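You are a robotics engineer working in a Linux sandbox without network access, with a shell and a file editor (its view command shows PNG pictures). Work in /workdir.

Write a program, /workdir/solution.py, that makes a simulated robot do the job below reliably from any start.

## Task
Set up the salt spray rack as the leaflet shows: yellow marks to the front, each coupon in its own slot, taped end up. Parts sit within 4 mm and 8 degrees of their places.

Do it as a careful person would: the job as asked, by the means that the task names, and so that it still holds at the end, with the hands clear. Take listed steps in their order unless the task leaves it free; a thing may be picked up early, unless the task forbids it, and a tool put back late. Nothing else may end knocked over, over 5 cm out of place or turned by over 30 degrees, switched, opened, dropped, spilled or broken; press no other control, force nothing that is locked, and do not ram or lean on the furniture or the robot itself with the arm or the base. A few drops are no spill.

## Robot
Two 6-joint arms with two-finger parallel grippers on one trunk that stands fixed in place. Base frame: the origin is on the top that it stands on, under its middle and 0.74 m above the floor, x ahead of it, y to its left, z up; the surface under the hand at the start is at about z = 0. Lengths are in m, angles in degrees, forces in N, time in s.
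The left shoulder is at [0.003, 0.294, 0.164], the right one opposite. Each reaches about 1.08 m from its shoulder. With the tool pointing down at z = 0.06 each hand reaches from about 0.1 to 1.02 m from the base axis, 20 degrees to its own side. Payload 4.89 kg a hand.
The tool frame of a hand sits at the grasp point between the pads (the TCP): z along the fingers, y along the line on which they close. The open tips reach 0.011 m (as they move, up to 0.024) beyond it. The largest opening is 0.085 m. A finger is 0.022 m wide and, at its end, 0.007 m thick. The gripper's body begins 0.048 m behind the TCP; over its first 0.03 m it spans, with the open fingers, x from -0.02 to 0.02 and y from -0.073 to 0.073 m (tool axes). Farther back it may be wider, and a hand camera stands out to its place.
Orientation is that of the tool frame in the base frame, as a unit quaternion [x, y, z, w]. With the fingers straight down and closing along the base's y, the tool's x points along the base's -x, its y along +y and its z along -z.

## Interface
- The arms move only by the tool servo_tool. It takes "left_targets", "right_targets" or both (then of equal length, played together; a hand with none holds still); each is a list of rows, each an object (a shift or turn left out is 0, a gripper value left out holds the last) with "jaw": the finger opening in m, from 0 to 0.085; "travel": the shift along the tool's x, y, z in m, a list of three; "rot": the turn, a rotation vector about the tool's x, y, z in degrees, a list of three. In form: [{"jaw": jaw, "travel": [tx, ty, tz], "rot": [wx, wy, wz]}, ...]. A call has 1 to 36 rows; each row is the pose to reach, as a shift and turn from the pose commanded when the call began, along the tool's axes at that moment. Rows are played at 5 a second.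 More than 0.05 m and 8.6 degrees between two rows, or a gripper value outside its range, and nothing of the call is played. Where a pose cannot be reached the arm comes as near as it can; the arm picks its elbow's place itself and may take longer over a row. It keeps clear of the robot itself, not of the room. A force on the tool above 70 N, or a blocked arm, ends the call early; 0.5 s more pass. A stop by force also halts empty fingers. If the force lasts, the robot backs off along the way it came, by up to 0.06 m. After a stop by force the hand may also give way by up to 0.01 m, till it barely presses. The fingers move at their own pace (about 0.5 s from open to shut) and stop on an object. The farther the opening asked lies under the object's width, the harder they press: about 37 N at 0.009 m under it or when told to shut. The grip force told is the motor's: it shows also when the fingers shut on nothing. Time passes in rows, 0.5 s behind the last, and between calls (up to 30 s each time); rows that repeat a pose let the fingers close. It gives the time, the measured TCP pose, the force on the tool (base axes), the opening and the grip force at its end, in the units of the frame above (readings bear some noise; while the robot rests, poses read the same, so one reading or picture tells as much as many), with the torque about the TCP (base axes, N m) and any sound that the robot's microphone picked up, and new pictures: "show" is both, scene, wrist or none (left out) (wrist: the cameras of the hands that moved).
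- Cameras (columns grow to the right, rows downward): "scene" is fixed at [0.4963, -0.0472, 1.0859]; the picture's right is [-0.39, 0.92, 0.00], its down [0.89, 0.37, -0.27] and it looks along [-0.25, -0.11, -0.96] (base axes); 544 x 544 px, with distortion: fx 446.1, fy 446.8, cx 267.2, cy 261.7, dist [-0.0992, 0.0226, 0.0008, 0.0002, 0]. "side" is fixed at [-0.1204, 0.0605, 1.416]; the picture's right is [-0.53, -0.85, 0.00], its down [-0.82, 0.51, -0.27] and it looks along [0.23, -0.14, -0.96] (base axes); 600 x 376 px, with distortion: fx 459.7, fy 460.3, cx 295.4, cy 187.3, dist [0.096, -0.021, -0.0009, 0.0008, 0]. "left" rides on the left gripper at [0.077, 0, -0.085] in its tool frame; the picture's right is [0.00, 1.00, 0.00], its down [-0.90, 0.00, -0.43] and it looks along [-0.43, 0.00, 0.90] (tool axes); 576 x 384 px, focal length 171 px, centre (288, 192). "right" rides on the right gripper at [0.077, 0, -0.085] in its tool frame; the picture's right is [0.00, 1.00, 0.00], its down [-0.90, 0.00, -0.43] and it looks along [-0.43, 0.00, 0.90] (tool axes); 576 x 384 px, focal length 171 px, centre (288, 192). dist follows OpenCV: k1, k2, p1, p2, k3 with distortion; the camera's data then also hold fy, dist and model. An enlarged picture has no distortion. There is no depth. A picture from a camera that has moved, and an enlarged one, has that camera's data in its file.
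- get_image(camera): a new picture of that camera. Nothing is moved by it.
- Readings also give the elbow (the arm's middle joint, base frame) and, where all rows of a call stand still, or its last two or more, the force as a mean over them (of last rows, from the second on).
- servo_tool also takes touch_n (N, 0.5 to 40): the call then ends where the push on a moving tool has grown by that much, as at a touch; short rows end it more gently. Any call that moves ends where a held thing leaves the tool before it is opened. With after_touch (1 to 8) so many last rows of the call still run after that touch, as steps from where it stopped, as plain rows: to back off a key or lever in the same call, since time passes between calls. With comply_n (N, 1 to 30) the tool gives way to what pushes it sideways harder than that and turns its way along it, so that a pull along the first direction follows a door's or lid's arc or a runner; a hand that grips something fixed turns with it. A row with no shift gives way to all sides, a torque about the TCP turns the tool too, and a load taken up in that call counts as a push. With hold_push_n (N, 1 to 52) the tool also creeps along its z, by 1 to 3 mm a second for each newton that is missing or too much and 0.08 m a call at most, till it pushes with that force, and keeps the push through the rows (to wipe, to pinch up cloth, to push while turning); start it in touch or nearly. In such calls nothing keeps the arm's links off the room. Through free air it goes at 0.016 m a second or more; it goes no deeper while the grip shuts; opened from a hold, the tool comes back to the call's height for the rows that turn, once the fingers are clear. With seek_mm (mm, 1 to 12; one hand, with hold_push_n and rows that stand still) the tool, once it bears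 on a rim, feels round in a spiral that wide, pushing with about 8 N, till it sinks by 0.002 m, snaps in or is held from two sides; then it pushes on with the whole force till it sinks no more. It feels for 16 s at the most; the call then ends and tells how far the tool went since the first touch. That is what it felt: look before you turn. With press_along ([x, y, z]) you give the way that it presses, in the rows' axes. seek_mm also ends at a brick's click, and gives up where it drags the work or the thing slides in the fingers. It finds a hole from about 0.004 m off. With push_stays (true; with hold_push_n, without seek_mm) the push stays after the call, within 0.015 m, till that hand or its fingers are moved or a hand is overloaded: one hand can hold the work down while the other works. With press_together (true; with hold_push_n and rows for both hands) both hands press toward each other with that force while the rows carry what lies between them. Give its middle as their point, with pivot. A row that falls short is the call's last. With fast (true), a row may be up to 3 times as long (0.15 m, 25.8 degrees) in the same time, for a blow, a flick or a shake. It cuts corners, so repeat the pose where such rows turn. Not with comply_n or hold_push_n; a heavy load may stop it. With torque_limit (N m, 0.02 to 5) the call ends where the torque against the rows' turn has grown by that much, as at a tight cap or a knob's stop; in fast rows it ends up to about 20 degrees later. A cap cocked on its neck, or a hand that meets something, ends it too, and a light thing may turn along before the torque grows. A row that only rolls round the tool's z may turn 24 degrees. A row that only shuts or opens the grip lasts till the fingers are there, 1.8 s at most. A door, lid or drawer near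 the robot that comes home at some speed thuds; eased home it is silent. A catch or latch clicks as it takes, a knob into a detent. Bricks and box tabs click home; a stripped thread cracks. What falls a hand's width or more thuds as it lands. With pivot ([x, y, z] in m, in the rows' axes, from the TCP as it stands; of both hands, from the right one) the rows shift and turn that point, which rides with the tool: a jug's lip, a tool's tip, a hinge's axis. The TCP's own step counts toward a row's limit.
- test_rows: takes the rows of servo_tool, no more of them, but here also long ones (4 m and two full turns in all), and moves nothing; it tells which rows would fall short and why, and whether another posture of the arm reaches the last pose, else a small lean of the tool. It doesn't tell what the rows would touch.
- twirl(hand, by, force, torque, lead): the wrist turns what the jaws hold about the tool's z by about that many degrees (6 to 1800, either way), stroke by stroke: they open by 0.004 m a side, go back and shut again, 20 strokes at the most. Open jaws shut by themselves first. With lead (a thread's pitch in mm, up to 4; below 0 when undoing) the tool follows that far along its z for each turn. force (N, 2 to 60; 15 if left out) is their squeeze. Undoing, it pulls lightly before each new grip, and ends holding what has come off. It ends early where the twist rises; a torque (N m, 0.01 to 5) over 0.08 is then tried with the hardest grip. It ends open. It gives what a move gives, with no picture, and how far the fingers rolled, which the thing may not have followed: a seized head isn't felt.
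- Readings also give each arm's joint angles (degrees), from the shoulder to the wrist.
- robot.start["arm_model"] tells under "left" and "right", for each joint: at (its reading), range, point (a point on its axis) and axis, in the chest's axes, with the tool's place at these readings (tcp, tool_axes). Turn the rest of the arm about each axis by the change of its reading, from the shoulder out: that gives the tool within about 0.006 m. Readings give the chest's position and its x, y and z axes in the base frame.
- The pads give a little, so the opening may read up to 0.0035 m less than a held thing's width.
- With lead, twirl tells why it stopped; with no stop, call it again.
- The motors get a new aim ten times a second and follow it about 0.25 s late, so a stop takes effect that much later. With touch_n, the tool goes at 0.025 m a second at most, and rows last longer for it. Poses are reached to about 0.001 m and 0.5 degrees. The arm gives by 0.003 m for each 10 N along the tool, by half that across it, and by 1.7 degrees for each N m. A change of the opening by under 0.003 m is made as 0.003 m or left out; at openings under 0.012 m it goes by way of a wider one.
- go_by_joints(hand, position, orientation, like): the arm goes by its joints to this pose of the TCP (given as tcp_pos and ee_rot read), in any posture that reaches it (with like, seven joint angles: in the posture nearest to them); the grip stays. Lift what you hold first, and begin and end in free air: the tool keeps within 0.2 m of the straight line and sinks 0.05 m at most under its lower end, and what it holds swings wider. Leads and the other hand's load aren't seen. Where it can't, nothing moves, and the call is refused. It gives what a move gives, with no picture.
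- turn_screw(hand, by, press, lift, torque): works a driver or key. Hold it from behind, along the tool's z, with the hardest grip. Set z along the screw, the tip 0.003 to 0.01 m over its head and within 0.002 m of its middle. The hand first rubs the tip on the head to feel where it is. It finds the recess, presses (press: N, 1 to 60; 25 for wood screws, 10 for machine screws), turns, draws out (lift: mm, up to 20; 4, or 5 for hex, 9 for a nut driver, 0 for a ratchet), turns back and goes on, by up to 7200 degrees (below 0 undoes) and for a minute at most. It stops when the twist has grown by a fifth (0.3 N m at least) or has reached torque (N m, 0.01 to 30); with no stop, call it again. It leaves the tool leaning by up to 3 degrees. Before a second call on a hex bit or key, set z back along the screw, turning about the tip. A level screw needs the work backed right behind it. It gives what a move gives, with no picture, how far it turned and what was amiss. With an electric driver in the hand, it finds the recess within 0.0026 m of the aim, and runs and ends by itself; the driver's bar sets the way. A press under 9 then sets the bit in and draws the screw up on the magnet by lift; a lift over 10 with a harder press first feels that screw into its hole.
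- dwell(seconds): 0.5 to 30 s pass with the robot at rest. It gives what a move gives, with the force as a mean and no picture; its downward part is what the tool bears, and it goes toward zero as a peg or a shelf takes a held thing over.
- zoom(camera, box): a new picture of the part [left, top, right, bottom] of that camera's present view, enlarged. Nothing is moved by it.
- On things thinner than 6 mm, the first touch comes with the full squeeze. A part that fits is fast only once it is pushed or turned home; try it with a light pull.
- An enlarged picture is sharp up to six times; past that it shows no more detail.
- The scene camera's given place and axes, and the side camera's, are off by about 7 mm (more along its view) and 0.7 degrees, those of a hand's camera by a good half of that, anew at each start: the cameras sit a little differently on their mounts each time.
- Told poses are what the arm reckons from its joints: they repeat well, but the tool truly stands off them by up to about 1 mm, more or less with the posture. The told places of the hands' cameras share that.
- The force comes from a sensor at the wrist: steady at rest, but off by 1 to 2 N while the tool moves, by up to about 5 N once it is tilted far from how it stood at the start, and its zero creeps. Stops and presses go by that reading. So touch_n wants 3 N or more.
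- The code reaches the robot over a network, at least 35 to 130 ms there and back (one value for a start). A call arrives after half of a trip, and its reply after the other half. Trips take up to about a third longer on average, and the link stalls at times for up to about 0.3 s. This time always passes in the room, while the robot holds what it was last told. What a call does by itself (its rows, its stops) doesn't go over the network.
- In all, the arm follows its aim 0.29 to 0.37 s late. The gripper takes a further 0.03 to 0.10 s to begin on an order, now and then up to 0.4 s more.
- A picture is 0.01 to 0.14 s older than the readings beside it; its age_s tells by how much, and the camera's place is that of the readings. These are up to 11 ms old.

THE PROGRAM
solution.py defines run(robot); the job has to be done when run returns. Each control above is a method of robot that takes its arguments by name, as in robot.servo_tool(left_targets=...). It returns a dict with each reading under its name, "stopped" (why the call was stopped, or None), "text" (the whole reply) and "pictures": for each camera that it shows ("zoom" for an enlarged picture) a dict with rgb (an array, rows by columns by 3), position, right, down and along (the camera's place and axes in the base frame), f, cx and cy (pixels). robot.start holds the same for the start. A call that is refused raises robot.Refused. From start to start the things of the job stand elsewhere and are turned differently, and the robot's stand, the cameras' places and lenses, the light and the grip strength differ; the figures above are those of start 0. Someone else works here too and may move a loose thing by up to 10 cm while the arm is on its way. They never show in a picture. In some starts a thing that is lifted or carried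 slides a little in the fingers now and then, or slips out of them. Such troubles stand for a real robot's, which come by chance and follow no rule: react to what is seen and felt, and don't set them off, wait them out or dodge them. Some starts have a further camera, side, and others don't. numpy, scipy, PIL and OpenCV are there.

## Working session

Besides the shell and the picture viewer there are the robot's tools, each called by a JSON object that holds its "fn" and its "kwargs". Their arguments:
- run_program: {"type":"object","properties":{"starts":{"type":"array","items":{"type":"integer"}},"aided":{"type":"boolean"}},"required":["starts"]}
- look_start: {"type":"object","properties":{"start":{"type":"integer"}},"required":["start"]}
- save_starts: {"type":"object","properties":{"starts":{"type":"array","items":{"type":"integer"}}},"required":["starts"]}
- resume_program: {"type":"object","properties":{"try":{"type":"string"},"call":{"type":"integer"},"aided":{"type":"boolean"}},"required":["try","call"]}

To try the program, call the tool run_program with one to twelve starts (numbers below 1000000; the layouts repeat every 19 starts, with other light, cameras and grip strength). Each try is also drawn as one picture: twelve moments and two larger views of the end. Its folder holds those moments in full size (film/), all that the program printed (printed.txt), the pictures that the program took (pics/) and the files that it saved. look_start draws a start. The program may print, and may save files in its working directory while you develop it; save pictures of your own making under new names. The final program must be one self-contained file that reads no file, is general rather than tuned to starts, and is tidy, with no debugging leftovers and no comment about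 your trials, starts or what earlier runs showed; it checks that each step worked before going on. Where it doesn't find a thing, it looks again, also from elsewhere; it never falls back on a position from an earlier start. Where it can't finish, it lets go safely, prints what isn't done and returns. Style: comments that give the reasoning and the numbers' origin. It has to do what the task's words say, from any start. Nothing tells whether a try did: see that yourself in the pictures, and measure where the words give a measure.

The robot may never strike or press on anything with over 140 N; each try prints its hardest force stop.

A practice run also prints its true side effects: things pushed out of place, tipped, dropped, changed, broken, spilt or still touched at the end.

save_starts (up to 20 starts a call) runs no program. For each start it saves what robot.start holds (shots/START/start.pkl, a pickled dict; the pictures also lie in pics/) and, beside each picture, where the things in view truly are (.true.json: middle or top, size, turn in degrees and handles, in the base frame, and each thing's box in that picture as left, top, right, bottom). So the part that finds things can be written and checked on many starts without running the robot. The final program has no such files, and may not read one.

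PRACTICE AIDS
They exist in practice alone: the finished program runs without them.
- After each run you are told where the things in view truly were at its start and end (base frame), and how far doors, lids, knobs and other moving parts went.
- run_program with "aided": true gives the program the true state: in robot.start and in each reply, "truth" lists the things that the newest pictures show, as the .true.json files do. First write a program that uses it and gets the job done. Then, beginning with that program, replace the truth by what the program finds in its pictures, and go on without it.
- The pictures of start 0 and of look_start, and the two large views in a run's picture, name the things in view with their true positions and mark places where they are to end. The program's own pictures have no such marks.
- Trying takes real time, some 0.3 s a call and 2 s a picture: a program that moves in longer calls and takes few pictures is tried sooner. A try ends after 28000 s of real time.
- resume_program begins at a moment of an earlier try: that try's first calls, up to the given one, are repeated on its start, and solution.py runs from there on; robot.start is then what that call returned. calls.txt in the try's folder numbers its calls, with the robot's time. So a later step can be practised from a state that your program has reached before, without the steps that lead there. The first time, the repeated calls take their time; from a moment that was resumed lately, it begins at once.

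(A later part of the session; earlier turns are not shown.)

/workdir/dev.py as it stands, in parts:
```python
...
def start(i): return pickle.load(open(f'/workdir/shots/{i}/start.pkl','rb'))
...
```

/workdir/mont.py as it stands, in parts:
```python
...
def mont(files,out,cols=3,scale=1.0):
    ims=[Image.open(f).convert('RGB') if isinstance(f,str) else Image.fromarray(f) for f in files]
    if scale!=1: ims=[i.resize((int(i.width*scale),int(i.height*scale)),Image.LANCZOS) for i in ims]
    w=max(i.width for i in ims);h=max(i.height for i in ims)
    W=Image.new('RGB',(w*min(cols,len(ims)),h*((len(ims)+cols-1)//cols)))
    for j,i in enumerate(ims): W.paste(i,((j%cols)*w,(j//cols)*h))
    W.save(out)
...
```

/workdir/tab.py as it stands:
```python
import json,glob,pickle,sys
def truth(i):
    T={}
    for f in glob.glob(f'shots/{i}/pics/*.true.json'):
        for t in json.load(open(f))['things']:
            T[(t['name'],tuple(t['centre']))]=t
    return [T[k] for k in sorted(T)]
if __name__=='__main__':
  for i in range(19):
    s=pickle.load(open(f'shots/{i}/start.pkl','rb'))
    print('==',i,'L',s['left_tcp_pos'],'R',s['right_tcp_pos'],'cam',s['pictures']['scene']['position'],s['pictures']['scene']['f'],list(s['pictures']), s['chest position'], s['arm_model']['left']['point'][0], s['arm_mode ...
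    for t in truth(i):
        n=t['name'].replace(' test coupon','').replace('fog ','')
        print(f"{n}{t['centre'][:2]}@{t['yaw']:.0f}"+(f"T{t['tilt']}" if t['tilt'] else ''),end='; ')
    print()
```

```bash
cd /workdir && cat dev.py exp_common.py fitdims.py feas.py && python3 tab.py
```

```text
import pickle,numpy as np,cv2,json,glob
from PIL import Image
from scipy.spatial.transform import Rotation as Ro
from mont import mont
from tab import truth
np.set_printoptions(precision=4,suppress=True,linewidth=160)
def start(i): return pickle.load(open(f'/workdir/shots/{i}/start.pkl','rb'))
def proj(p,X):
    X=np.asarray(X,float);d=X-p['position']
    z=d@p['along'];x=d@p['right']/z;y=d@p['down']/z
    if p.get('dist') is not None:
        k1,k2,p1,p2,k3=p['dist'];r=x*x+y*y;g=1+r*(k1+r*(k2+r*k3))
        x,y=x*g+2*p1*x*y+p2*(r+2*x*x),y*g+p1*(r+2*y*y)+2*p2*x*y
    return np.stack([p['cx']+p['f']*x,p['cy']+p.get('fy',p['f'])*y],-1),z
def ortho(p,z=0,x0=-0.25,x1=0.9,y0=-1.0,y1=1.0,res=0.002):
    xs=np.arange(x1,x0,-res);ys=np.arange(y1,y0,-res)
    X=np.stack(np.broadcast_arrays(xs[:,None],ys[None],z),-1)
    uv,d=proj(p,X);uv[d<0.01]=-9
    return cv2.remap(p['rgb'],uv[...,0].astype('f')-.5,uv[...,1].astype('f')-.5,cv2.INTER_LINEAR)
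def loadpic(f):
    p=json.load(open(f.replace('.png','.json')));p={k:(np.array(v) if isinstance(v,list) else v) for k,v in p.items()};p['rgb']=np.array(Image.open(f).convert('RGB'));return p
def plane(p,T,x0,x1,y0,y1,res,grid=0.01):
    xs=np.arange(x0,x1,res);ys=np.arange(y1,y0,-res)
    X=np.stack(np.broadcast_arrays(xs[None],ys[:,None],0.),-1)@T[:3,:3].T+T[:3,3]
    uv,d=proj(p,X);uv[d<0.01]=-9
    im=cv2.remap(p['rgb'],uv[...,0].astype('f')-.5,uv[...,1].astype('f')-.5,cv2.INTER_CUBIC)
    im=np.clip(im*1.5,0,255).astype('u1')
    if grid:
      for x in np.arange(np.ceil(x0/grid),x1/grid)*grid:
        c=int(round((x-x0)/res));im[:8,c:c+1]=(255,255,0);im[::6,c:c+1]=(255,255,0);cv2.putText(im,f'{x*1000:.0f}',(c+2,18),0,.33,(255,255,255))
      for y in np.arange(np.ceil(y0/grid),y1/grid)*grid:
        c=int(round((y1-y)/res));im[c:c+1,:8]=(255,255,0);im[c:c+1,::6]=(255,255,0);cv2.putText(im,f'{y*1000:.0f}',(2,c-2),0,.33,(255,255,255))
    return im

CAM=pose((0.077,0,-0.085),np.array([[0,1,0],[-0.903,0,-0.43],[-0.43,0,0.903]]).T)
class Bot:
    def __init__(s,robot):
        s.r=robot;s.st=dict(robot.start)
    def T(s,h): return pose(s.st[h+'_tcp_pos'],Rotation.from_quat(s.st[h+'_ee_rot']).as_matrix())
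    def call(s,name,**k):
        r=getattr(s.r,name)(**k);s.st.update({a:b for a,b in r.items()});return r
    def rows(s,h,Ts,jaw=None,step=0.045,ang=8):
        T0=s.T(h);rows=[];A=T0
        for B in Ts:
            d,a=gap(A,B);n=max(1,int(np.ceil(max(d/step,a/ang))))
            for i in range(1,n+1):
                D=inv(T0)@between(A,B,i/n);row=dict(travel=D[:3,3].tolist(),rot=rotvec(D).tolist())
                if jaw is not None: row['jaw']=jaw
                rows.append(row)
            A=B
        return rows
    def line(s,h,T,jaw=None,step=0.045,ang=8,**k):
        while True:
            rows=s.rows(h,[T],jaw,step,ang)
            r=s.call('servo_tool',**{h+'_targets':rows[:36]},**k)
            if len(rows)<=36 or r['stopped']: break
        if r['stopped']: print('STOP',r['text'])
        return r
    def jmove(s,h,T):
        q0=solve_arm(h,s.T(h))[0];q1=solve_arm(h,T)[0]
        if np.isnan(q1).any(): print('no ik',T);return False
        n=int(np.abs(q1-q0).max()/2)+2
        Ts=skeleton(h,np.linspace(q0,q1,n))[0]
        keep=[Ts[0]]
        for a,b in zip(Ts[:-1],Ts[1:]):
            d,an=gap(keep[-1],b)
            if d>0.045 or an>8: keep.append(a)
        keep=keep[1:]+[Ts[-1]]
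        while keep:
            r=s.call('servo_tool',**{h+'_targets':s.rows(h,keep[:17],None,0.049,8.5)});keep=keep[17:]
            if r['stopped']: print('STOP',r['text'])
        d=gap(s.T(h),T)
        if d[0]>0.002: print('short',d,r['text'])
        return True
    def zoomat(s,h,X,k):
        C=s.T(h)@CAM;d=apply(inv(C),X);u,v=288+170.7*d[0]/d[2],192+170.7*d[1]/d[2]
        w,hh=288/k,192/k;u=np.clip(u,w,576-w);v=np.clip(v,hh,384-hh)
        r=s.r.zoom(camera=h,box=[int(u-w),int(v-hh),int(u+w),int(v+hh)]);s.n=getattr(s,'n',0)+1
        s.log=getattr(s,'log',[]);s.log.append(dict(hand=h,T=s.T(h),w=s.st[h+'_gripper_width'],q=s.st[h+'_joint angles'],pic=r['pictures']['zoom'],tag=getattr(s,'tag','')))
        return r['pictures']['zoom']
def viewpose(X,dist,az,el,roll=0,off=8):
    """camera at dist from X; looks toward azimuth az, el degrees below level; target sits off degrees above the axis"""
    a,e=np.radians(az),np.radians(el)
    d=np.array([np.cos(a)*np.cos(e),np.sin(a)*np.cos(e),-np.sin(e)]);right=np.array([-np.sin(a),np.cos(a),0])
    C=frame(np.array(X)-dist*d,d,right)@turn('z',roll)@turn('x',-off)
    return C@inv(CAM)
from dev import *
import sys
exec(open('src/10_geom.py').read())
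CAM=pose((0.077,0,-0.085),np.array([[0,1,0],[-0.9026,0,-0.4305],[-0.4305,0,0.9026]]).T)
RED=(1,0,0);BLU=(0,0,1)
def seg(a,b,out,ch,n):
    t=(np.arange(n)+.5)/n*.9+.05;a,b=np.array(a,float),np.array(b,float)
    return [(a+s*(b-a),unit(b-a),np.array(out,float),ch) for s in t]
def rect(cx,cy,hx,hy,z,sg,ch,nx,ny):
    return seg((cx-hx,cy-hy,z),(cx+hx,cy-hy,z),(0,-sg,0),ch,nx)+seg((cx-hx,cy+hy,z),(cx+hx,cy+hy,z),(0,sg,0),ch,nx)+seg((cx-hx,cy-hy,z),(cx-hx,cy+hy,z),(-sg,0,0),ch,ny)+seg((cx+hx,cy-hy,z),(cx+hx,cy+hy,z),(sg,0,0),ch,ny)
def circ(cx,cy,r,z,sg,ch,n):
    return [(np.array([cx+r*np.cos(a),cy+r*np.sin(a),z]),np.array([-np.sin(a),np.cos(a),0]),sg*np.array([np.cos(a),np.sin(a),0]),ch) for a in np.arange(n)*2*np.pi/n]
def pack(E): return [np.array([e[i] for e in E],float) for i in range(4)]
def cam(l,E,mode):
    p=l['pic']
    C=pose(p['position'],np.column_stack([p['right'],p['down'],p['along']])) if mode=='cam' else l['T']@CAM
    return C@small(E)
def pr(l,C,X):
    d=apply(inv(C),X);p=l['pic'];return d[:,:2]/d[:,2:]*p['f']+[p['cx']-.5,p['cy']-.5]
def measure(l,C,T,M,rng):
    P,D,O,ch=M;X=apply(T,P);uv=pr(l,C,X);t=unit(pr(l,C,apply(T,P+1e-4*D))-uv);n=t[:,::-1]*[1,-1]
    n*=np.sign(np.sum(n*(pr(l,C,apply(T,P+1e-4*O))-uv),1))[:,None]
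    dist=norm(X-C[:3,3]).mean();R=max(2,rng*l['pic']['f']/dist)
    s=np.arange(-np.ceil(R)-1,np.ceil(R)+1.01,.5);im=cv2.GaussianBlur(l['pic']['rgb'].astype('f'),(0,0),.7)
    pro=0
    for k in(-2,0,2):
        G=(uv[:,None]+s[None,:,None]*n[:,None]+k*t[:,None]).astype('f');pro=pro+np.sum(cv2.remap(im,G[...,0],G[...,1],cv2.INTER_LINEAR)*ch[:,None],-1)/3
    g=pro[:,:-2]-pro[:,2:];s=s[1:-1];pk=(g[:,1:-1]>=g[:,:-2])&(g[:,1:-1]>g[:,2:])
    sc=np.where(pk,np.sqrt(np.maximum(g[:,1:-1],0))*np.exp(-.5*(s[1:-1]/R*1.3)**2),0);j=sc.argmax(1)+1;i=np.arange(len(j))
    a,b,c=g[i,j-1],g[i,j],g[i,j+1];o=s[j]+.25*(a-c)/np.minimum(a-2*b+c,-1e-6)
    ok=(b>2.5)&(sc.max(1)>0)&(uv>8).all(1)&(uv<[568,376]).all(1)
    return uv+o[:,None]*n,n,ok
def solve(L,model,d0,T0,E0,mode,freeE,free,sched,show=None,hideout=None):
    d=dict(d0);E=np.array(E0,float);T=T0.copy()
    for it,rng in enumerate(sched):
        M=pack(model(d));obs=[measure(l,cam(l,E,mode),T,M,rng) for l in L]
        fr=free if rng<0.003 else []
        def un(x):
            dd=dict(d);dd.update({k:d[k]+v for k,v in zip(fr,x[9:])})
            return T@flat(x[0],x[1],np.degrees(x[2])),E+x[3:9]*freeE,dd
        def res(x):
            Tt,Ee,dd=un(x);X=apply(Tt,pack(model(dd))[0])
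            return np.concatenate([np.sum((pr(l,cam(l,Ee,mode),X)-q)*n,1)[ok]*200/l['pic']['f'] for l,(q,n,ok) in zip(L,obs)]+[x*5])
        r=least_squares(res,np.zeros(9+len(fr)),loss='cauchy',f_scale=max(rng*150,.15),x_scale=1e-3,max_nfev=15);T,E,d=un(r.x)
    print(mode,'med',np.median(np.abs(r.fun)).round(3),'T',T[:2,3],round(yaw_of(T),2),'E',E[:3]*1e3,np.degrees(E[3:]));print({k:round(float(v)*1e3,2) for k,v in d.items()})
    per=[]
    for l,(q,n,ok) in zip(L,obs):
        C=cam(l,E,mode);P=pack(model(d))[0]
        if ok.sum()<20: continue
        rr=least_squares(lambda x:np.sum((pr(l,C,apply(shift(x[0],x[1])@T,P))-q)*n,1)[ok],[0,0],loss='cauchy',f_scale=.5,x_scale=1e-3);per.append(rr.x*1e3)
    print('per view offsets',np.round(per,2).tolist(),np.std(per,0))
    if show:
        ims=[]
        for l in L:
            im=cv2.resize(np.clip(l['pic']['rgb']*1.3,0,255).astype('u1'),None,fx=1.4,fy=1.4,interpolation=cv2.INTER_CUBIC)
            for u in (pr(l,cam(l,E,mode),apply(T,pack(model(d))[0]))+.5)*1.4-.5: cv2.circle(im,tuple((u*16).astype(int)),12,(255,0,255),-1,cv2.LINE_AA,4)
            ims.append(im)
        mont([ims[i] for i in show],'v/a.png',2)
    return T,E,d
def base(d):
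    E=rect(0,d['sy'],d['shx'],d['shy'],d['z'],-1,BLU,40,2)
    for s in(-1,1):
        E+=circ(s*d['cx'],d['cy'],d['ro'],d['cz'],1,RED,30)+circ(s*d['cx'],d['cy'],d['ri'],d['cz']-d['cc'],-1,RED,30)
        E+=rect(s*d['px'],d['py'],d['pox'],d['poy'],d['pz'],1,RED,10,14)+rect(s*d['px'],d['py'],d['pix'],d['piy'],d['pz'],-1,RED,10,14)
    return E
L=pickle.load(open('runs/003_start12/e1.pkl','rb'))
g=lambda t:[l for l in L if l['tag'].startswith(t)]
if __name__=='__main__':
    d=dict(sy=-.0615,shx=.152,shy=.0025,z=.014,cx=.128,cy=0,ro=.022,ri=.017,cz=.034,cc=.002,px=.046,py=0,pox=.035,poy=.056,pix=.032,piy=.053,pz=.02)
    for mode in('tool','cam'):
        T,E,dd=solve(g('base'),base,d,flat(.254,.025,-89),np.zeros(6),mode,1,[k for k in d if k not in('cy','z')],[.012,.012,.008,.005,.004,.002,.002,.0015,.001],show=[1,2,7,10,16,19])
from dev import *
import sys,time
exec(''.join(open(f'src/{f}.py').read() for f in('10_geom','20_kin','30_solids')))
SOL={'comb':[box(-.029,.029,-.05,.05,0,.026)],'coupon':[box(-.025,.025,-.002,.002,0,.075)],'collector':[drum(.016,0,.075)],
'funnel':[drum(.028,.055,.072),drum(.02,.04,.055),drum(.01,0,.04)],'stand':[box(-.115,.115,-.05,.05,0,.02)],'rest':[box(-.065,.065,-.022,.022,0,.034)],
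'base':[box(-.155,.155,-.065,.065,0,.018),box(-.078,.078,-.055,.055,0,.025),drum(.0215,0,.034,.125),drum(.0215,0,.034,-.125)],
'leaflet':[box(-.21,.21,0,.05,0,.3).moved(shift(0,-.0965,.003)@turn('x',-30)),box(-.21,.21,-.097,.097,0,.006),box(-.15,.15,0,.097,0,.22)]}
def layout(i):
    W=[];rest=None
    for t in truth(i):
        k=[k for k in('stand','coupon','comb','collector','rest','funnel','base','leaflet') if k in t['name']][0]
        if k=='stand': continue
        W.append(dict(k=k,name=t['name'].split()[0],T=flat(*t['centre'][:2],t['yaw'],t['foot_top_z'][0])))
        if k=='rest': rest=t['centre']
    c=[w['T'] for w in W if w['k']=='coupon'];W.append(dict(k='stand',name='',T=flat(*np.mean([x[:2,3] for x in c],0),yaw_of(c[0]))))
    rest={14:(.36,-.21),10:(.41,-.26)}.get(i,rest)
    return W,(rest[0]+.33,rest[1]+.96,rest[1]-.375)
def clear(hand,Ts,jaw,sol,lim):
    Ts=np.array(Ts);Q=solve_arm(hand,Ts);ok=~np.isnan(Q[:,0]);out=np.full(len(Ts),-1.)
    if not ok.any(): return out
    T,links=skeleton(hand,Q[ok]);H,hr=carried(T,hand_spheres(jaw));P,r=link_spheres(links)
    A,ar=np.concatenate([H,P],1),np.concatenate([hr,r])
    c=clearance(sol+[FOOT[other(hand)].moved(np.eye(4),.02),rod(ARM_FOOT*MIRROR[other(hand)],ARM_FOOT*MIRROR[other(hand)]+[0,0,.02],.1)]+[m.moved(np.eye(4),.008) for m in MAST],A,ar)
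    c=np.minimum(c,np.min([(A[...,2]-ar).min(1)-.002,(lim[0]-A[...,0]-ar).min(1),(lim[1]-A[...,1]-ar).min(1),(A[...,1]-ar-lim[2]).min(1)],0))
    c=np.minimum(c,np.minimum(to_links(links,[0,1,2,4],H,hr),to_links(links,[0,1,2],P[:,LINK_OF>=5],r[LINK_OF>=5]))-.025)
    out[ok]=c;return out
def grasps(k):
    if k=='comb': return [(('w',p,f),shift(0,0,.012+.0196*np.cos(np.radians(p))+.011*abs(np.sin(np.radians(p))))@turn('z',90+f)@turn('y',p)@DOWN,.07) for p in(-30,-15,0,15,30) for f in(0,180)]
    if k=='coupon': return [(('e',p,f),shift(0,0,.07)@turn('z',90+f)@turn('y',p)@DOWN,.06) for p in(-50,-35,-20,-10,0,10,20,35,50) for f in(0,180)]+[(('f',p,f),shift(0,0,.075)@turn('z',f)@turn('y',p)@DOWN,.015) for p in(-40,-20,0,20,40) for f in(0,180)]
    if k=='collector': return [(('r',p,0),shift(0,0,.07)@turn('y',p)@DOWN,.048) for p in(-45,-30,-15,0,15,30,45)]
    if k=='funnel': return [(('r',p,0),shift(0,0,.073)@turn('y',p)@DOWN,.072) for p in(-30,-15,0,15,30)]
SYM={'comb':[0],'coupon':[0,180],'collector':range(0,360,20),'funnel':range(0,360,20)}
def ends(hand,k,T,sol,lim):
    out=[]
    for name,G,jaw in grasps(k):
        Ts=[T@turn('z',s)@shift(z=h)@G for s in SYM[k] for h in(0,.03,.07)]
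        out.append(clear(hand,Ts,jaw,sol,lim).reshape(-1,3).min(1).max())
    return np.array(out)
def check(W,lim,verbose=True):
    B=[w for w in W if w['k']=='base'][0]['T'];steps=[];res=[]
    by=lambda k:sorted([w for w in W if w['k']==k],key=lambda w:apply(inv(B),w['T'][:3,3])[0])
    for w,s in zip(by('comb'),(-1,1)): steps.append((w,B@shift(s*.044,0,.018)))
    for n,(s,j) in dict(red=(-1,1),purple=(1,1),black=(-1,0),nickel=(1,0),brass=(-1,-1),green=(1,-1)).items():
        steps.append(([w for w in W if w['name']==n][0],B@shift(s*.044,j*.03-.0036,.024)@turn('x',-20)))
    for w,s in zip(by('collector'),(-1,1)): steps.append((w,B@shift(s*.125,0,.018)))
    for w,s in zip(by('funnel'),(-1,1)): steps.append((w,B@shift(s*.125,0,.066)))
    for w,G in steps:
        sol=[s.moved(o['T'],.01 if o['k']=='leaflet' else 0) for o in W if o is not w for s in SOL[o['k']]]
        o={}
        for h in HANDS:
            a,b=ends(h,w['k'],w['T'],sol,lim),ends(h,w['k'],G,sol,lim);c=np.minimum(a,b)
            pen=np.array([abs(g[0][1])*1e-5+(g[0][0]=='f')*.002 for g in grasps(w['k'])]);j=np.argmax(np.minimum(c,.006)-pen)
            o[h]=(c[j],grasps(w['k'])[j][0],a.max(),b.max())
        best=max(HANDS,key=lambda h:min(o[h][0],.006)-abs(o[h][1][1])*1e-5-(o[h][1][0]=='f')*.002)
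        s=f"{w['k'][:4]}:{best[0]}{o[best][1][0]}{o[best][1][1]}"+('*' if min(o[h][0] for h in HANDS)>.003 else '')
        if o[best][0]<.003: s+=' !!'+str({h:np.round([o[h][0],o[h][2],o[h][3]],3).tolist() for h in HANDS})
        res.append(s);w['T']=G
    return res
if __name__=='__main__':
  for i in range(19):
    print(i,' '.join(check(*layout(i))))
== 0 L [0.5585, 0.0486, 0.2669] R [0.2941, -0.2535, 0.2833] cam [ 0.4963 -0.0472  1.0859] 446.1 ['scene', 'right', 'left', 'side'] [-0.0, 0.0001, 0.1641] [0.06, 0.42, 0.0] [0.06, -0.42, 0.0]
black[0.086, 0.21]@-54; brass[0.189, 0.184]@-54; collector[0.24, -0.415]@141; collector[0.502, -0.52]@-63; funnel[0.114, -0.297]@-5; funnel[0.383, -0.165]@0; funnel rest[0.36, -0.41]@-90; green[0.182, 0.078]@-54; leaflet[0.567, -0.088]@-90; nickel[0.141, 0.25]@-54; purple[0.134, 0.144]@-54; red[0.237, 0.118]@-54; salt rack base[0.234, -0.136]@-88; slotted comb[0.001, -0.135]@-27; slotted comb[0.26, -0.638]@-72; 
== 1 L [0.1595, 0.6732, 0.256] R [0.3863, 0.0376, 0.3222] cam [-0.0953  0.0087  0.8356] 241.4 ['scene', 'right', 'left', 'side'] [-0.0, -0.0003, 0.164] [0.06, 0.42, 0.0] [0.06, -0.42, 0.0]
black[0.295, 0.576]@-92; brass[0.36, 0.491]@-92; coupon stand[0.326, 0.492]@-92; collector[0.127, -0.172]@166; collector[0.594, -0.08]@175; funnel[0.195, -0.283]@76; funnel[0.287, 0.005]@89; funnel rest[0.41, -0.16]@-90; green[0.288, 0.412]@-92; leaflet[0.566, 0.255]@-95; nickel[0.363, 0.573]@-92; purple[0.292, 0.494]@-92; red[0.356, 0.409]@-92; salt rack base[0.21, 0.181]@165; slotted comb[0.164, -0.036]@50; slotted comb[0.448, -0.018]@-99; 
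== 2 L [0.6419, 0.0834, 0.2759] R [0.588, -0.4701, 0.3284] cam [-0.0964  0.0421  1.0793] 413.9 ['scene', 'right', 'left', 'side'] [0.0001, -0.0, 0.1638] [0.06, 0.42, 0.0] [0.06, -0.42, 0.0]
black[0.107, 0.29]@-90; brass[0.175, 0.208]@-90; collector[0.315, -0.482]@-43; collector[0.523, -0.262]@70; funnel[0.252, -0.285]@166; funnel[0.456, -0.408]@35; funnel rest[0.36, -0.31]@-90; green[0.106, 0.126]@-90; leaflet[0.549, 0.081]@-94; nickel[0.175, 0.29]@-90; purple[0.107, 0.208]@-90; red[0.174, 0.126]@-90; salt rack base[0.315, 0.004]@-101; slotted comb[0.108, -0.092]@-47; slotted comb[0.13, -0.279]@-141; 
== 3 L [0.4614, 0.3905, 0.3032] R [0.5606, -0.0348, 0.3227] cam [-0.095   0.0049  0.8354] 279.9 ['scene', 'right', 'left', 'side'] [-0.0001, -0.0001, 0.1641] [0.06, 0.42, 0.0] [0.06, -0.42, 0.0]
black[0.241, 0.467]@-93; brass[0.304, 0.381]@-93; coupon stand[0.27, 0.383]@-93; collector[0.247, -0.185]@-85; collector[0.298, -0.148]@175; funnel[0.184, -0.26]@3; funnel[0.427, 0.094]@2; funnel rest[0.41, -0.26]@-90; green[0.232, 0.303]@-93; leaflet[0.595, 0.068]@-90; nickel[0.309, 0.463]@-93; purple[0.236, 0.385]@-93; red[0.3, 0.3]@-93; salt rack base[0.282, 0.061]@-86; slotted comb[0.4, -0.425]@68; slotted comb[0.422, -0.117]@-2; 
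== 4 L [0.1661, 0.6797, 0.324] R [0.475, 0.014, 0.2918] cam [-0.0043  0.1397  1.2799] 521.1 ['scene', 'right', 'left', 'side'] [-0.0001, 0.0, 0.1636] [0.06, 0.42, 0.0] [0.06, -0.42, 0.0]
black[0.331, 0.581]@-112; brass[0.363, 0.48]@-112; coupon stand[0.331, 0.492]@-112; collector[0.138, 0.093]@13; collector[0.301, -0.043]@164; funnel[0.033, -0.165]@105; funnel[0.449, -0.012]@121; funnel rest[0.41, -0.16]@-90; green[0.269, 0.429]@-112; leaflet[0.618, 0.111]@-92; nickel[0.394, 0.556]@-112; purple[0.3, 0.505]@-112; red[0.332, 0.404]@-112; salt rack base[0.285, 0.154]@-89; slotted comb[0.17, -0.124]@-147; slotted comb[0.461, -0.336]@-108; 
== 5 L [0.6275, 0.5083, 0.31] R [0.5594, -0.0402, 0.2819] cam [-0.0963 -0.007   0.8345] 313.6 ['scene', 'right', 'left', 'side'] [0.0001, 0.0001, 0.164] [0.06, 0.42, 0.0] [0.06, -0.42, 0.0]
black[0.242, 0.427]@-106; brass[0.285, 0.329]@-106; collector[0.208, -0.516]@129; collector[0.414, -0.485]@-130; funnel[0.395, -0.057]@33; funnel[0.428, 0.084]@-141; funnel rest[0.41, -0.31]@-90; green[0.197, 0.269]@-106; leaflet[0.594, 0.074]@-89; nickel[0.307, 0.408]@-106; purple[0.22, 0.348]@-106; red[0.263, 0.25]@-106; salt rack base[0.264, 0.008]@-90; slotted comb[0.135, -0.028]@-12; slotted comb[0.298, -0.349]@-95; 
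== 6 L [0.5744, 0.304, 0.2726] R [0.5728, -0.1883, 0.3391] cam [0.2326 0.299  1.0817] 428.0 ['scene', 'right', 'left', 'side'] [0.0, -0.0001, 0.1641] [0.06, 0.42, 0.0] [0.06, -0.42, 0.0]
black[0.231, 0.407]@-58; brass[0.332, 0.374]@-58; coupon stand[0.304, 0.356]@-58; collector[0.229, -0.227]@139; collector[0.286, -0.457]@-88; funnel[0.202, -0.369]@103; funnel[0.602, -0.286]@63; funnel rest[0.41, -0.26]@-90; green[0.319, 0.268]@-58; leaflet[0.591, 0.011]@-92; nickel[0.289, 0.443]@-58; purple[0.275, 0.337]@-58; red[0.376, 0.305]@-58; salt rack base[0.229, 0.035]@-145; slotted comb[0.075, -0.211]@-40; slotted comb[0.302, -0.335]@-164; 
== 7 L [0.5593, 0.0441, 0.3286] R [0.5437, -0.5486, 0.2617] cam [ 0.2466 -0.2272  1.1086] 373.6 ['scene', 'right', 'left', 'side'] [0.0001, -0.0, 0.1639] [0.06, 0.42, 0.0] [0.06, -0.42, 0.0]
black[0.241, 0.225]@-52; brass[0.345, 0.202]@-52; coupon stand[0.318, 0.181]@-52; collector[0.288, -0.446]@49; collector[0.315, -0.32]@-87; funnel[0.22, -0.313]@50; funnel[0.304, -0.549]@22; funnel rest[0.41, -0.36]@-90; green[0.341, 0.095]@-52; leaflet[0.597, -0.091]@-98; nickel[0.295, 0.267]@-52; purple[0.291, 0.16]@-52; red[0.395, 0.137]@-52; salt rack base[0.277, -0.037]@-179; slotted comb[0.048, -0.169]@177; slotted comb[0.299, -0.197]@-120; 
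== 8 L [0.4608, 0.5472, 0.3098] R [0.473, 0.0371, 0.2801] cam [-0.1046  0.02    0.8305] 300.4 ['scene', 'right', 'left', 'side'] [-0.0, 0.0, 0.164] [0.06, 0.42, 0.0] [0.06, -0.42, 0.0]
black[0.232, 0.528]@-93; brass[0.295, 0.442]@-93; coupon stand[0.261, 0.444]@-93; collector[0.317, -0.043]@5; collector[0.468, 0.147]@110; funnel[0.057, -0.192]@-138; funnel[0.399, -0.058]@164; funnel rest[0.41, -0.16]@-90; green[0.222, 0.364]@-93; leaflet[0.613, 0.15]@-87; nickel[0.3, 0.524]@-93; purple[0.227, 0.446]@-93; red[0.29, 0.36]@-93; salt rack base[0.208, 0.186]@-16; slotted comb[0.209, -0.037]@173; slotted comb[0.526, -0.153]@-39; 
== 9 L [0.6016, 0.2777, 0.3199] R [0.6537, -0.2821, 0.2721] cam [-2.0000e-04 -7.2300e-02  1.0805e+00] 408.2 ['scene', 'right', 'left', 'side'] [-0.0001, -0.0001, 0.164] [0.06, 0.42, 0.0] [0.06, -0.42, 0.0]
black[0.168, 0.406]@-80; brass[0.249, 0.337]@-80; collector[0.114, -0.306]@139; collector[0.344, -0.142]@-38; funnel[0.356, -0.242]@51; funnel[0.499, -0.202]@-86; funnel rest[0.41, -0.26]@-90; green[0.196, 0.244]@-80; leaflet[0.6, 0.15]@-95; nickel[0.235, 0.417]@-80; purple[0.182, 0.325]@-80; red[0.263, 0.256]@-80; salt rack base[0.163, 0.013]@101; slotted comb[0.267, -0.384]@56; slotted comb[0.382, -0.021]@7; 
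== 10 L [0.6241, 0.4218, 0.3144] R [0.5509, -0.1058, 0.2417] cam [ 0.1068 -0.2229  1.0482] 499.3 ['scene', 'right', 'left', 'side'] [-0.0001, 0.0, 0.164] [0.06, 0.42, 0.0] [0.06, -0.42, 0.0]
black[0.378, 0.486]@-121; brass[0.394, 0.381]@-121; coupon stand[0.364, 0.399]@-121; collector[0.297, -0.27]@-142; collector[0.479, -0.247]@-167; funnel[0.399, -0.16]@-65; funnel[0.408, -0.056]@119; funnel rest[0.411, -0.248]@-82; green[0.293, 0.346]@-121; leaflet[0.596, 0.032]@-81; nickel[0.436, 0.451]@-121; purple[0.335, 0.416]@-121; red[0.351, 0.311]@-121; salt rack base[0.266, 0.042]@-92; slotted comb[0.187, -0.338]@-109; slotted comb[0.232, -0.183]@-109; 
== 11 L [0.5621, 0.2215, 0.29] R [0.5011, -0.2522, 0.297] cam [-0.0046  0.0778  1.0766] 494.6 ['scene', 'right', 'left', 'side'] [0.0001, 0.0, 0.164] [0.06, 0.42, 0.0] [0.06, -0.42, 0.0]
black[0.304, 0.334]@-75; brass[0.392, 0.273]@-75; coupon stand[0.359, 0.264]@-75; collector[0.208, -0.442]@92; collector[0.425, -0.232]@124; funnel[0.422, 0.016]@100; funnel[0.554, -0.33]@170; funnel rest[0.41, -0.36]@-90; green[0.348, 0.176]@-75; leaflet[0.591, -0.01]@-93; nickel[0.37, 0.352]@-75; purple[0.326, 0.255]@-75; red[0.413, 0.194]@-75; salt rack base[0.267, -0.067]@-91; slotted comb[0.067, -0.177]@174; slotted comb[0.329, -0.547]@112; 
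== 12 L [0.6693, 0.3977, 0.2828] R [0.5386, -0.1574, 0.3379] cam [ 0.0246 -0.1776  1.0774] 437.9 ['scene', 'right', 'left', 'side'] [0.0, -0.0, 0.164] [0.06, 0.42, 0.0] [0.06, -0.42, 0.0]
black[0.264, 0.419]@-77; brass[0.349, 0.354]@-77; collector[0.137, -0.292]@-56; collector[0.27, -0.422]@-171; funnel[0.437, -0.383]@124; funnel[0.44, 0.051]@-42; funnel rest[0.41, -0.26]@-90; green[0.301, 0.259]@-77; leaflet[0.628, -0.001]@-89; nickel[0.331, 0.434]@-77; purple[0.283, 0.339]@-77; red[0.367, 0.274]@-77; salt rack base[0.254, 0.025]@-89; slotted comb[0.253, -0.208]@172; slotted comb[0.43, -0.083]@-22; 
== 13 L [0.1748, 0.6547, 0.2813] R [0.4746, 0.0001, 0.3402] cam [-0.094   0.0115  0.837 ] 305.2 ['scene', 'right', 'left', 'side'] [-0.0, -0.0, 0.1638] [0.06, 0.42, 0.0] [0.06, -0.42, 0.0]
black[0.325, 0.55]@-111; brass[0.359, 0.449]@-111; coupon stand[0.327, 0.461]@-111; collector[0.204, -0.33]@-42; collector[0.303, -0.178]@106; funnel[0.34, -0.01]@-175; funnel[0.489, -0.184]@-78; funnel rest[0.41, -0.16]@-90; green[0.266, 0.397]@-111; leaflet[0.585, 0.195]@-101; nickel[0.388, 0.526]@-111; purple[0.295, 0.474]@-111; red[0.329, 0.373]@-111; salt rack base[0.193, 0.06]@-88; slotted comb[0.135, -0.187]@-2; slotted comb[0.361, 0.247]@-40; 
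== 14 L [0.5445, 0.5075, 0.2803] R [0.561, 0.0125, 0.3106] cam [-0.0993  0.0078  0.8322] 273.9 ['scene', 'right', 'left', 'side'] [0.0001, 0.0001, 0.164] [0.06, 0.42, 0.0] [0.06, -0.42, 0.0]
black[0.205, 0.526]@-84; brass[0.281, 0.452]@-84; coupon stand[0.247, 0.448]@-84; collector[0.233, -0.008]@-62; collector[0.418, -0.235]@-55; funnel[0.306, -0.402]@114; funnel[0.313, -0.255]@-74; green[0.222, 0.363]@-84; leaflet[0.562, 0.089]@-91; nickel[0.273, 0.533]@-84; purple[0.213, 0.445]@-84; red[0.29, 0.37]@-84; salt rack base[0.152, 0.186]@4; slotted comb[0.149, -0.162]@-86; slotted comb[0.379, -0.069]@45; 
== 15 L [0.569, 0.303, 0.3238] R [0.5544, -0.0893, 0.317] cam [0.0712 0.0985 1.1099] 523.7 ['scene', 'right', 'left', 'side'] [0.0001, -0.0, 0.1641] [0.06, 0.42, 0.0] [0.06, -0.42, 0.0]
black[0.26, 0.431]@-84; brass[0.336, 0.356]@-84; coupon stand[0.302, 0.353]@-84; collector[0.188, -0.485]@33; collector[0.58, -0.268]@95; funnel[0.304, -0.186]@155; funnel[0.448, -0.163]@167; funnel rest[0.41, -0.31]@-90; green[0.277, 0.268]@-84; leaflet[0.612, -0.02]@-88; nickel[0.328, 0.438]@-84; purple[0.268, 0.349]@-84; red[0.344, 0.275]@-84; salt rack base[0.133, 0.004]@-93; slotted comb[0.218, -0.332]@110; slotted comb[0.398, -0.046]@-69; 
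== 16 L [0.3883, -0.0123, 0.3389] R [0.4342, -0.4293, 0.3226] cam [ 0.0569 -0.2107  1.1374] 428.0 ['scene', 'right', 'left', 'side'] [-0.0, -0.0002, 0.1639] [0.06, 0.42, 0.0] [0.06, -0.42, 0.0]
black[0.111, 0.273]@-69; brass[0.203, 0.221]@-69; collector[0.184, -0.416]@0; collector[0.485, -0.331]@-124; funnel[0.403, -0.565]@163; funnel[0.507, -0.45]@-8; funnel rest[0.41, -0.36]@-90; green[0.169, 0.12]@-69; leaflet[0.591, -0.049]@-83; nickel[0.175, 0.297]@-69; purple[0.14, 0.197]@-69; red[0.232, 0.144]@-69; salt rack base[0.365, -0.048]@-86; slotted comb[0.078, -0.117]@-142; slotted comb[0.288, -0.344]@-166; 
== 17 L [0.3651, 0.5077, 0.2789] R [0.4749, 0.0099, 0.3294] cam [ 0.0265 -0.0496  1.0851] 491.3 ['scene', 'right', 'left', 'side'] [-0.0001, 0.0001, 0.164] [0.06, 0.42, 0.0] [0.06, -0.42, 0.0]
black[0.398, 0.579]@-114; brass[0.426, 0.477]@-114; coupon stand[0.395, 0.49]@-114; collector[0.259, -0.01]@-143; collector[0.272, -0.114]@41; funnel[0.137, 0.074]@-53; funnel[0.315, 0.074]@10; funnel rest[0.41, -0.16]@-90; green[0.331, 0.429]@-114; leaflet[0.6, 0.037]@-88; nickel[0.46, 0.551]@-114; purple[0.364, 0.504]@-114; red[0.393, 0.402]@-114; salt rack base[0.171, 0.245]@5; slotted comb[0.019, -0.116]@135; slotted comb[0.287, -0.24]@-101; 
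== 18 L [0.1935, 0.6335, 0.331] R [0.4739, -0.0345, 0.2531] cam [-0.0962  0.0094  0.8349] 310.3 ['scene', 'right', 'left', 'side'] [-0.0, -0.0001, 0.164] [0.06, 0.42, 0.0] [0.06, -0.42, 0.0]
black[0.236, 0.495]@-65; brass[0.333, 0.449]@-65; coupon stand[0.302, 0.435]@-65; collector[0.256, -0.357]@111; collector[0.324, -0.317]@65; funnel[0.47, -0.083]@173; funnel[0.548, -0.259]@30; funnel rest[0.41, -0.21]@-90; green[0.306, 0.346]@-65; leaflet[0.58, 0.202]@-104; nickel[0.298, 0.524]@-65; purple[0.271, 0.421]@-65; red[0.368, 0.375]@-65; salt rack base[0.311, 0.083]@-91; slotted comb[0.131, 0.065]@59; slotted comb[0.174, -0.147]@-125; 
```

View /workdir/start0/pics/000_scene.png

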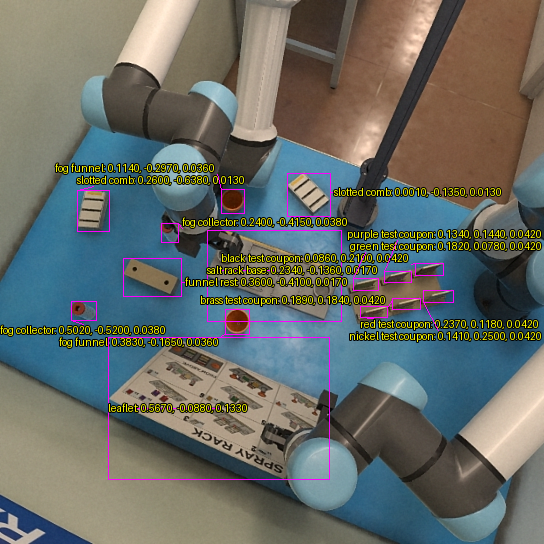

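```bash
cd /workdir && cat mont.py e1.py && ls shots/0 shots/0/pics runs/003_start12 v && python3 -c "
from dev import *
ims=[]
for i in (0,3,5,7,9,12):
    s=start(i)
    for h in ('left','right'): ims.append(s['pictures'][h]['rgb'])
mont(ims,'v/a.png',3)
print({k:(type(v)) for k,v in s.items()})
print({k:(v if k!='rgb' else v.shape) for k,v in s['pictures']['scene'].items()})
print({k:(v if k!='rgb' else v.shape) for k,v in s['pictures']['left'].items()})
"
```

```text
import sys
from PIL import Image
def mont(files,out,cols=3,scale=1.0):
    ims=[Image.open(f).convert('RGB') if isinstance(f,str) else Image.fromarray(f) for f in files]
    if scale!=1: ims=[i.resize((int(i.width*scale),int(i.height*scale)),Image.LANCZOS) for i in ims]
    w=max(i.width for i in ims);h=max(i.height for i in ims)
    W=Image.new('RGB',(w*min(cols,len(ims)),h*((len(ims)+cols-1)//cols)))
    for j,i in enumerate(ims): W.paste(i,((j%cols)*w,(j//cols)*h))
    W.save(out)
if __name__=='__main__':
    mont(sys.argv[4:],sys.argv[1],int(sys.argv[2]),float(sys.argv[3]))

def plan():
    P=[]
    B=[0.254,0.025,0.012];CO=[0.253,-0.208,0.02];CL=[0.27,-0.422,0.04];FU=[0.437,-0.383,0.04];ST=[0.316,0.347,0.04];FR=[0.41,-0.26,0.02]
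    for az,el,d in((0,90,.27),(0,65,.27),(90,70,.27),(160,70,.27),(-80,70,.27),(40,110,.27),(-40,55,.28),(-130,80,.3)):
        P.append(('right','base',viewpose(B,d,az,el),[(B,1.5),(np.add(B,[0,.09,0]),3.5),(np.add(B,[0,-.09,0]),3.5)]))
    for az,el,d in((82,90,.2),(82,70,.2),(-8,65,.21),(-98,70,.2),(-98,55,.22),(150,60,.22),(82,50,.24)):
        P.append(('right','comb',viewpose(CO,d,az,el),[(CO,3.5)]))
    for az,el,d in((-20,85,.22),(-90,50,.24),(-135,60,.23),(-60,45,.25)):
        P.append(('right','funnel',viewpose(FU,d,az,el),[(FU,4.5)]))
    for az,el,d in((0,100,.23),(-90,55,.24),(-150,50,.25)):
        P.append(('right','coll',viewpose(CL,d,az,el),[(CL,4.5)]))
    for az,el,d in((0,95,.26),(13,70,.26),(103,60,.27),(-77,70,.26),(150,55,.27),(-140,60,.27)):
        P.append(('left','stand',viewpose(ST,d,az,el),[(ST,2),(np.add(ST,[0,-.06,0]),4)]))
    return P
def run(robot):
    import pickle
    b=Bot(robot)
    for h in HANDS:
        b.line(h,shift(z=0.35-b.T(h)[2,3])@b.T(h))
    print(b.st['text'])
    b.jmove('left',shift(0.4,0.42,0.35)@DOWN)
    last=None
    for h,tag,T,Z in plan():
        if np.isnan(solve_arm(h,T)).any(): continue
        if tag!=last and last:
            b.line(lh,shift(z=0.25-b.T(lh)[2,3])@b.T(lh))
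            if h!=lh: b.jmove('right',shift(0.4,-0.3,0.35)@DOWN)
        last=tag;lh=h;b.tag=tag
        b.line(h,shift(z=0.06)@b.T(h))
        b.jmove(h,shift(z=0.06)@T);b.line(h,T)
        print(tag,gap(b.T(h),T))
        for X,k in Z: b.zoomat(h,X,k)
    b.jmove('left',shift(0.4,0.42,0.35)@DOWN)
    # the right gripper as the left camera sees it
    G=np.array([0.3,-0.05,0.25])
    b.jmove('right',pose(G)@turn('z',90)@DOWN)
    V=viewpose(G+[0,0,0.05],0.3,-90,15,off=10)
    b.jmove('left',shift(0,0.05,0)@V);b.line('left',V)
    for yaw in (90,0):
        b.jmove('right',pose(G)@turn('z',yaw)@DOWN)
        for w in (0.085,0.058,0.032,0.012,0.0):
            b.line('right',b.T('right'),jaw=w);b.call('dwell',seconds=0.5);b.tag=f'grip{yaw}_{w}'
            b.zoomat('left',G+[0,0,0.06],2.2)
            if yaw==90: b.zoomat('right',G+[0,0,0.0],1.5);print(b.st['right_gripper_width'])
    b.line('left',shift(0,0.1,0)@V)
    b.tag='mast'
    for V in (viewpose([0,0,0.2],0.45,-130,15,off=10),):
        if b.jmove('left',V): b.zoomat('left',[0,0,0.2],1.0)
    pickle.dump(b.log,open('e1.pkl','wb'))
runs/003_start12:
calls.txt
e1.pkl
film
film.png
pics
printed.txt
solution.py

shots/0:
pics
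start.pkl

shots/0/pics:
000_left.json
000_left.png
000_left.true.json
000_right.json
000_right.png
000_right.true.json
000_scene.json
000_scene.png
000_scene.true.json
000_side.json
000_side.png
000_side.true.json

v:
a.png
b.png
c.png
d.png
m0.png
m1.png
m2.png
{'stopped': <class 'NoneType'>, 'text': <class 'str'>, 'time_s': <class 'float'>, 'left_tcp_pos': <class 'list'>, 'left_ee_rot': <class 'list'>, 'left_contact_force': <class 'list'>, 'left_torque': <class 'list'>, 'left_gripper_width': <class 'float'>, 'left_grasp_force': <class 'float'>, 'left_joint angles': <class 'list'>, 'left_elbow': <class 'list'>, 'right_tcp_pos': <class 'list'>, 'right_ee_rot': <class 'list'>, 'right_contact_force': <class 'list'>, 'right_torque': <class 'list'>, 'right_gripper_width': <class 'float'>, 'right_grasp_force': <class 'float'>, 'right_joint angles': <class 'list'>, 'right_elbow': <class 'list'>, 'chest position': <class 'list'>, 'chest axes': <class 'list'>, 'pictures': <class 'dict'>, 'arm_model': <class 'dict'>}
{'position': array([ 0.0246, -0.1776,  1.0774]), 'right': array([ 0.6042, -0.7968,  0.    ]), 'down': array([-0.7212, -0.5468, -0.4253]), 'along': array([ 0.3389,  0.257 , -0.905 ]), 'f': 437.9, 'cx': 267.2, 'cy': 261.7, 'fy': 438.6, 'dist': array([-0.0992,  0.0226,  0.0008,  0.0002,  0.    ]), 'model': 'radial', 'age_s': 0.036, 'rgb': (544, 544, 3)}
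{'position': array([0.5913, 0.3973, 0.3665]), 'right': array([-0.    ,  1.    ,  0.0001]), 'down': array([ 0.9014, -0.    ,  0.433 ]), 'along': array([ 0.433 ,  0.0001, -0.9014]), 'f': 170.7, 'cx': 288.0, 'cy': 192.0, 'age_s': 0.048, 'rgb': (384, 576, 3)}
```

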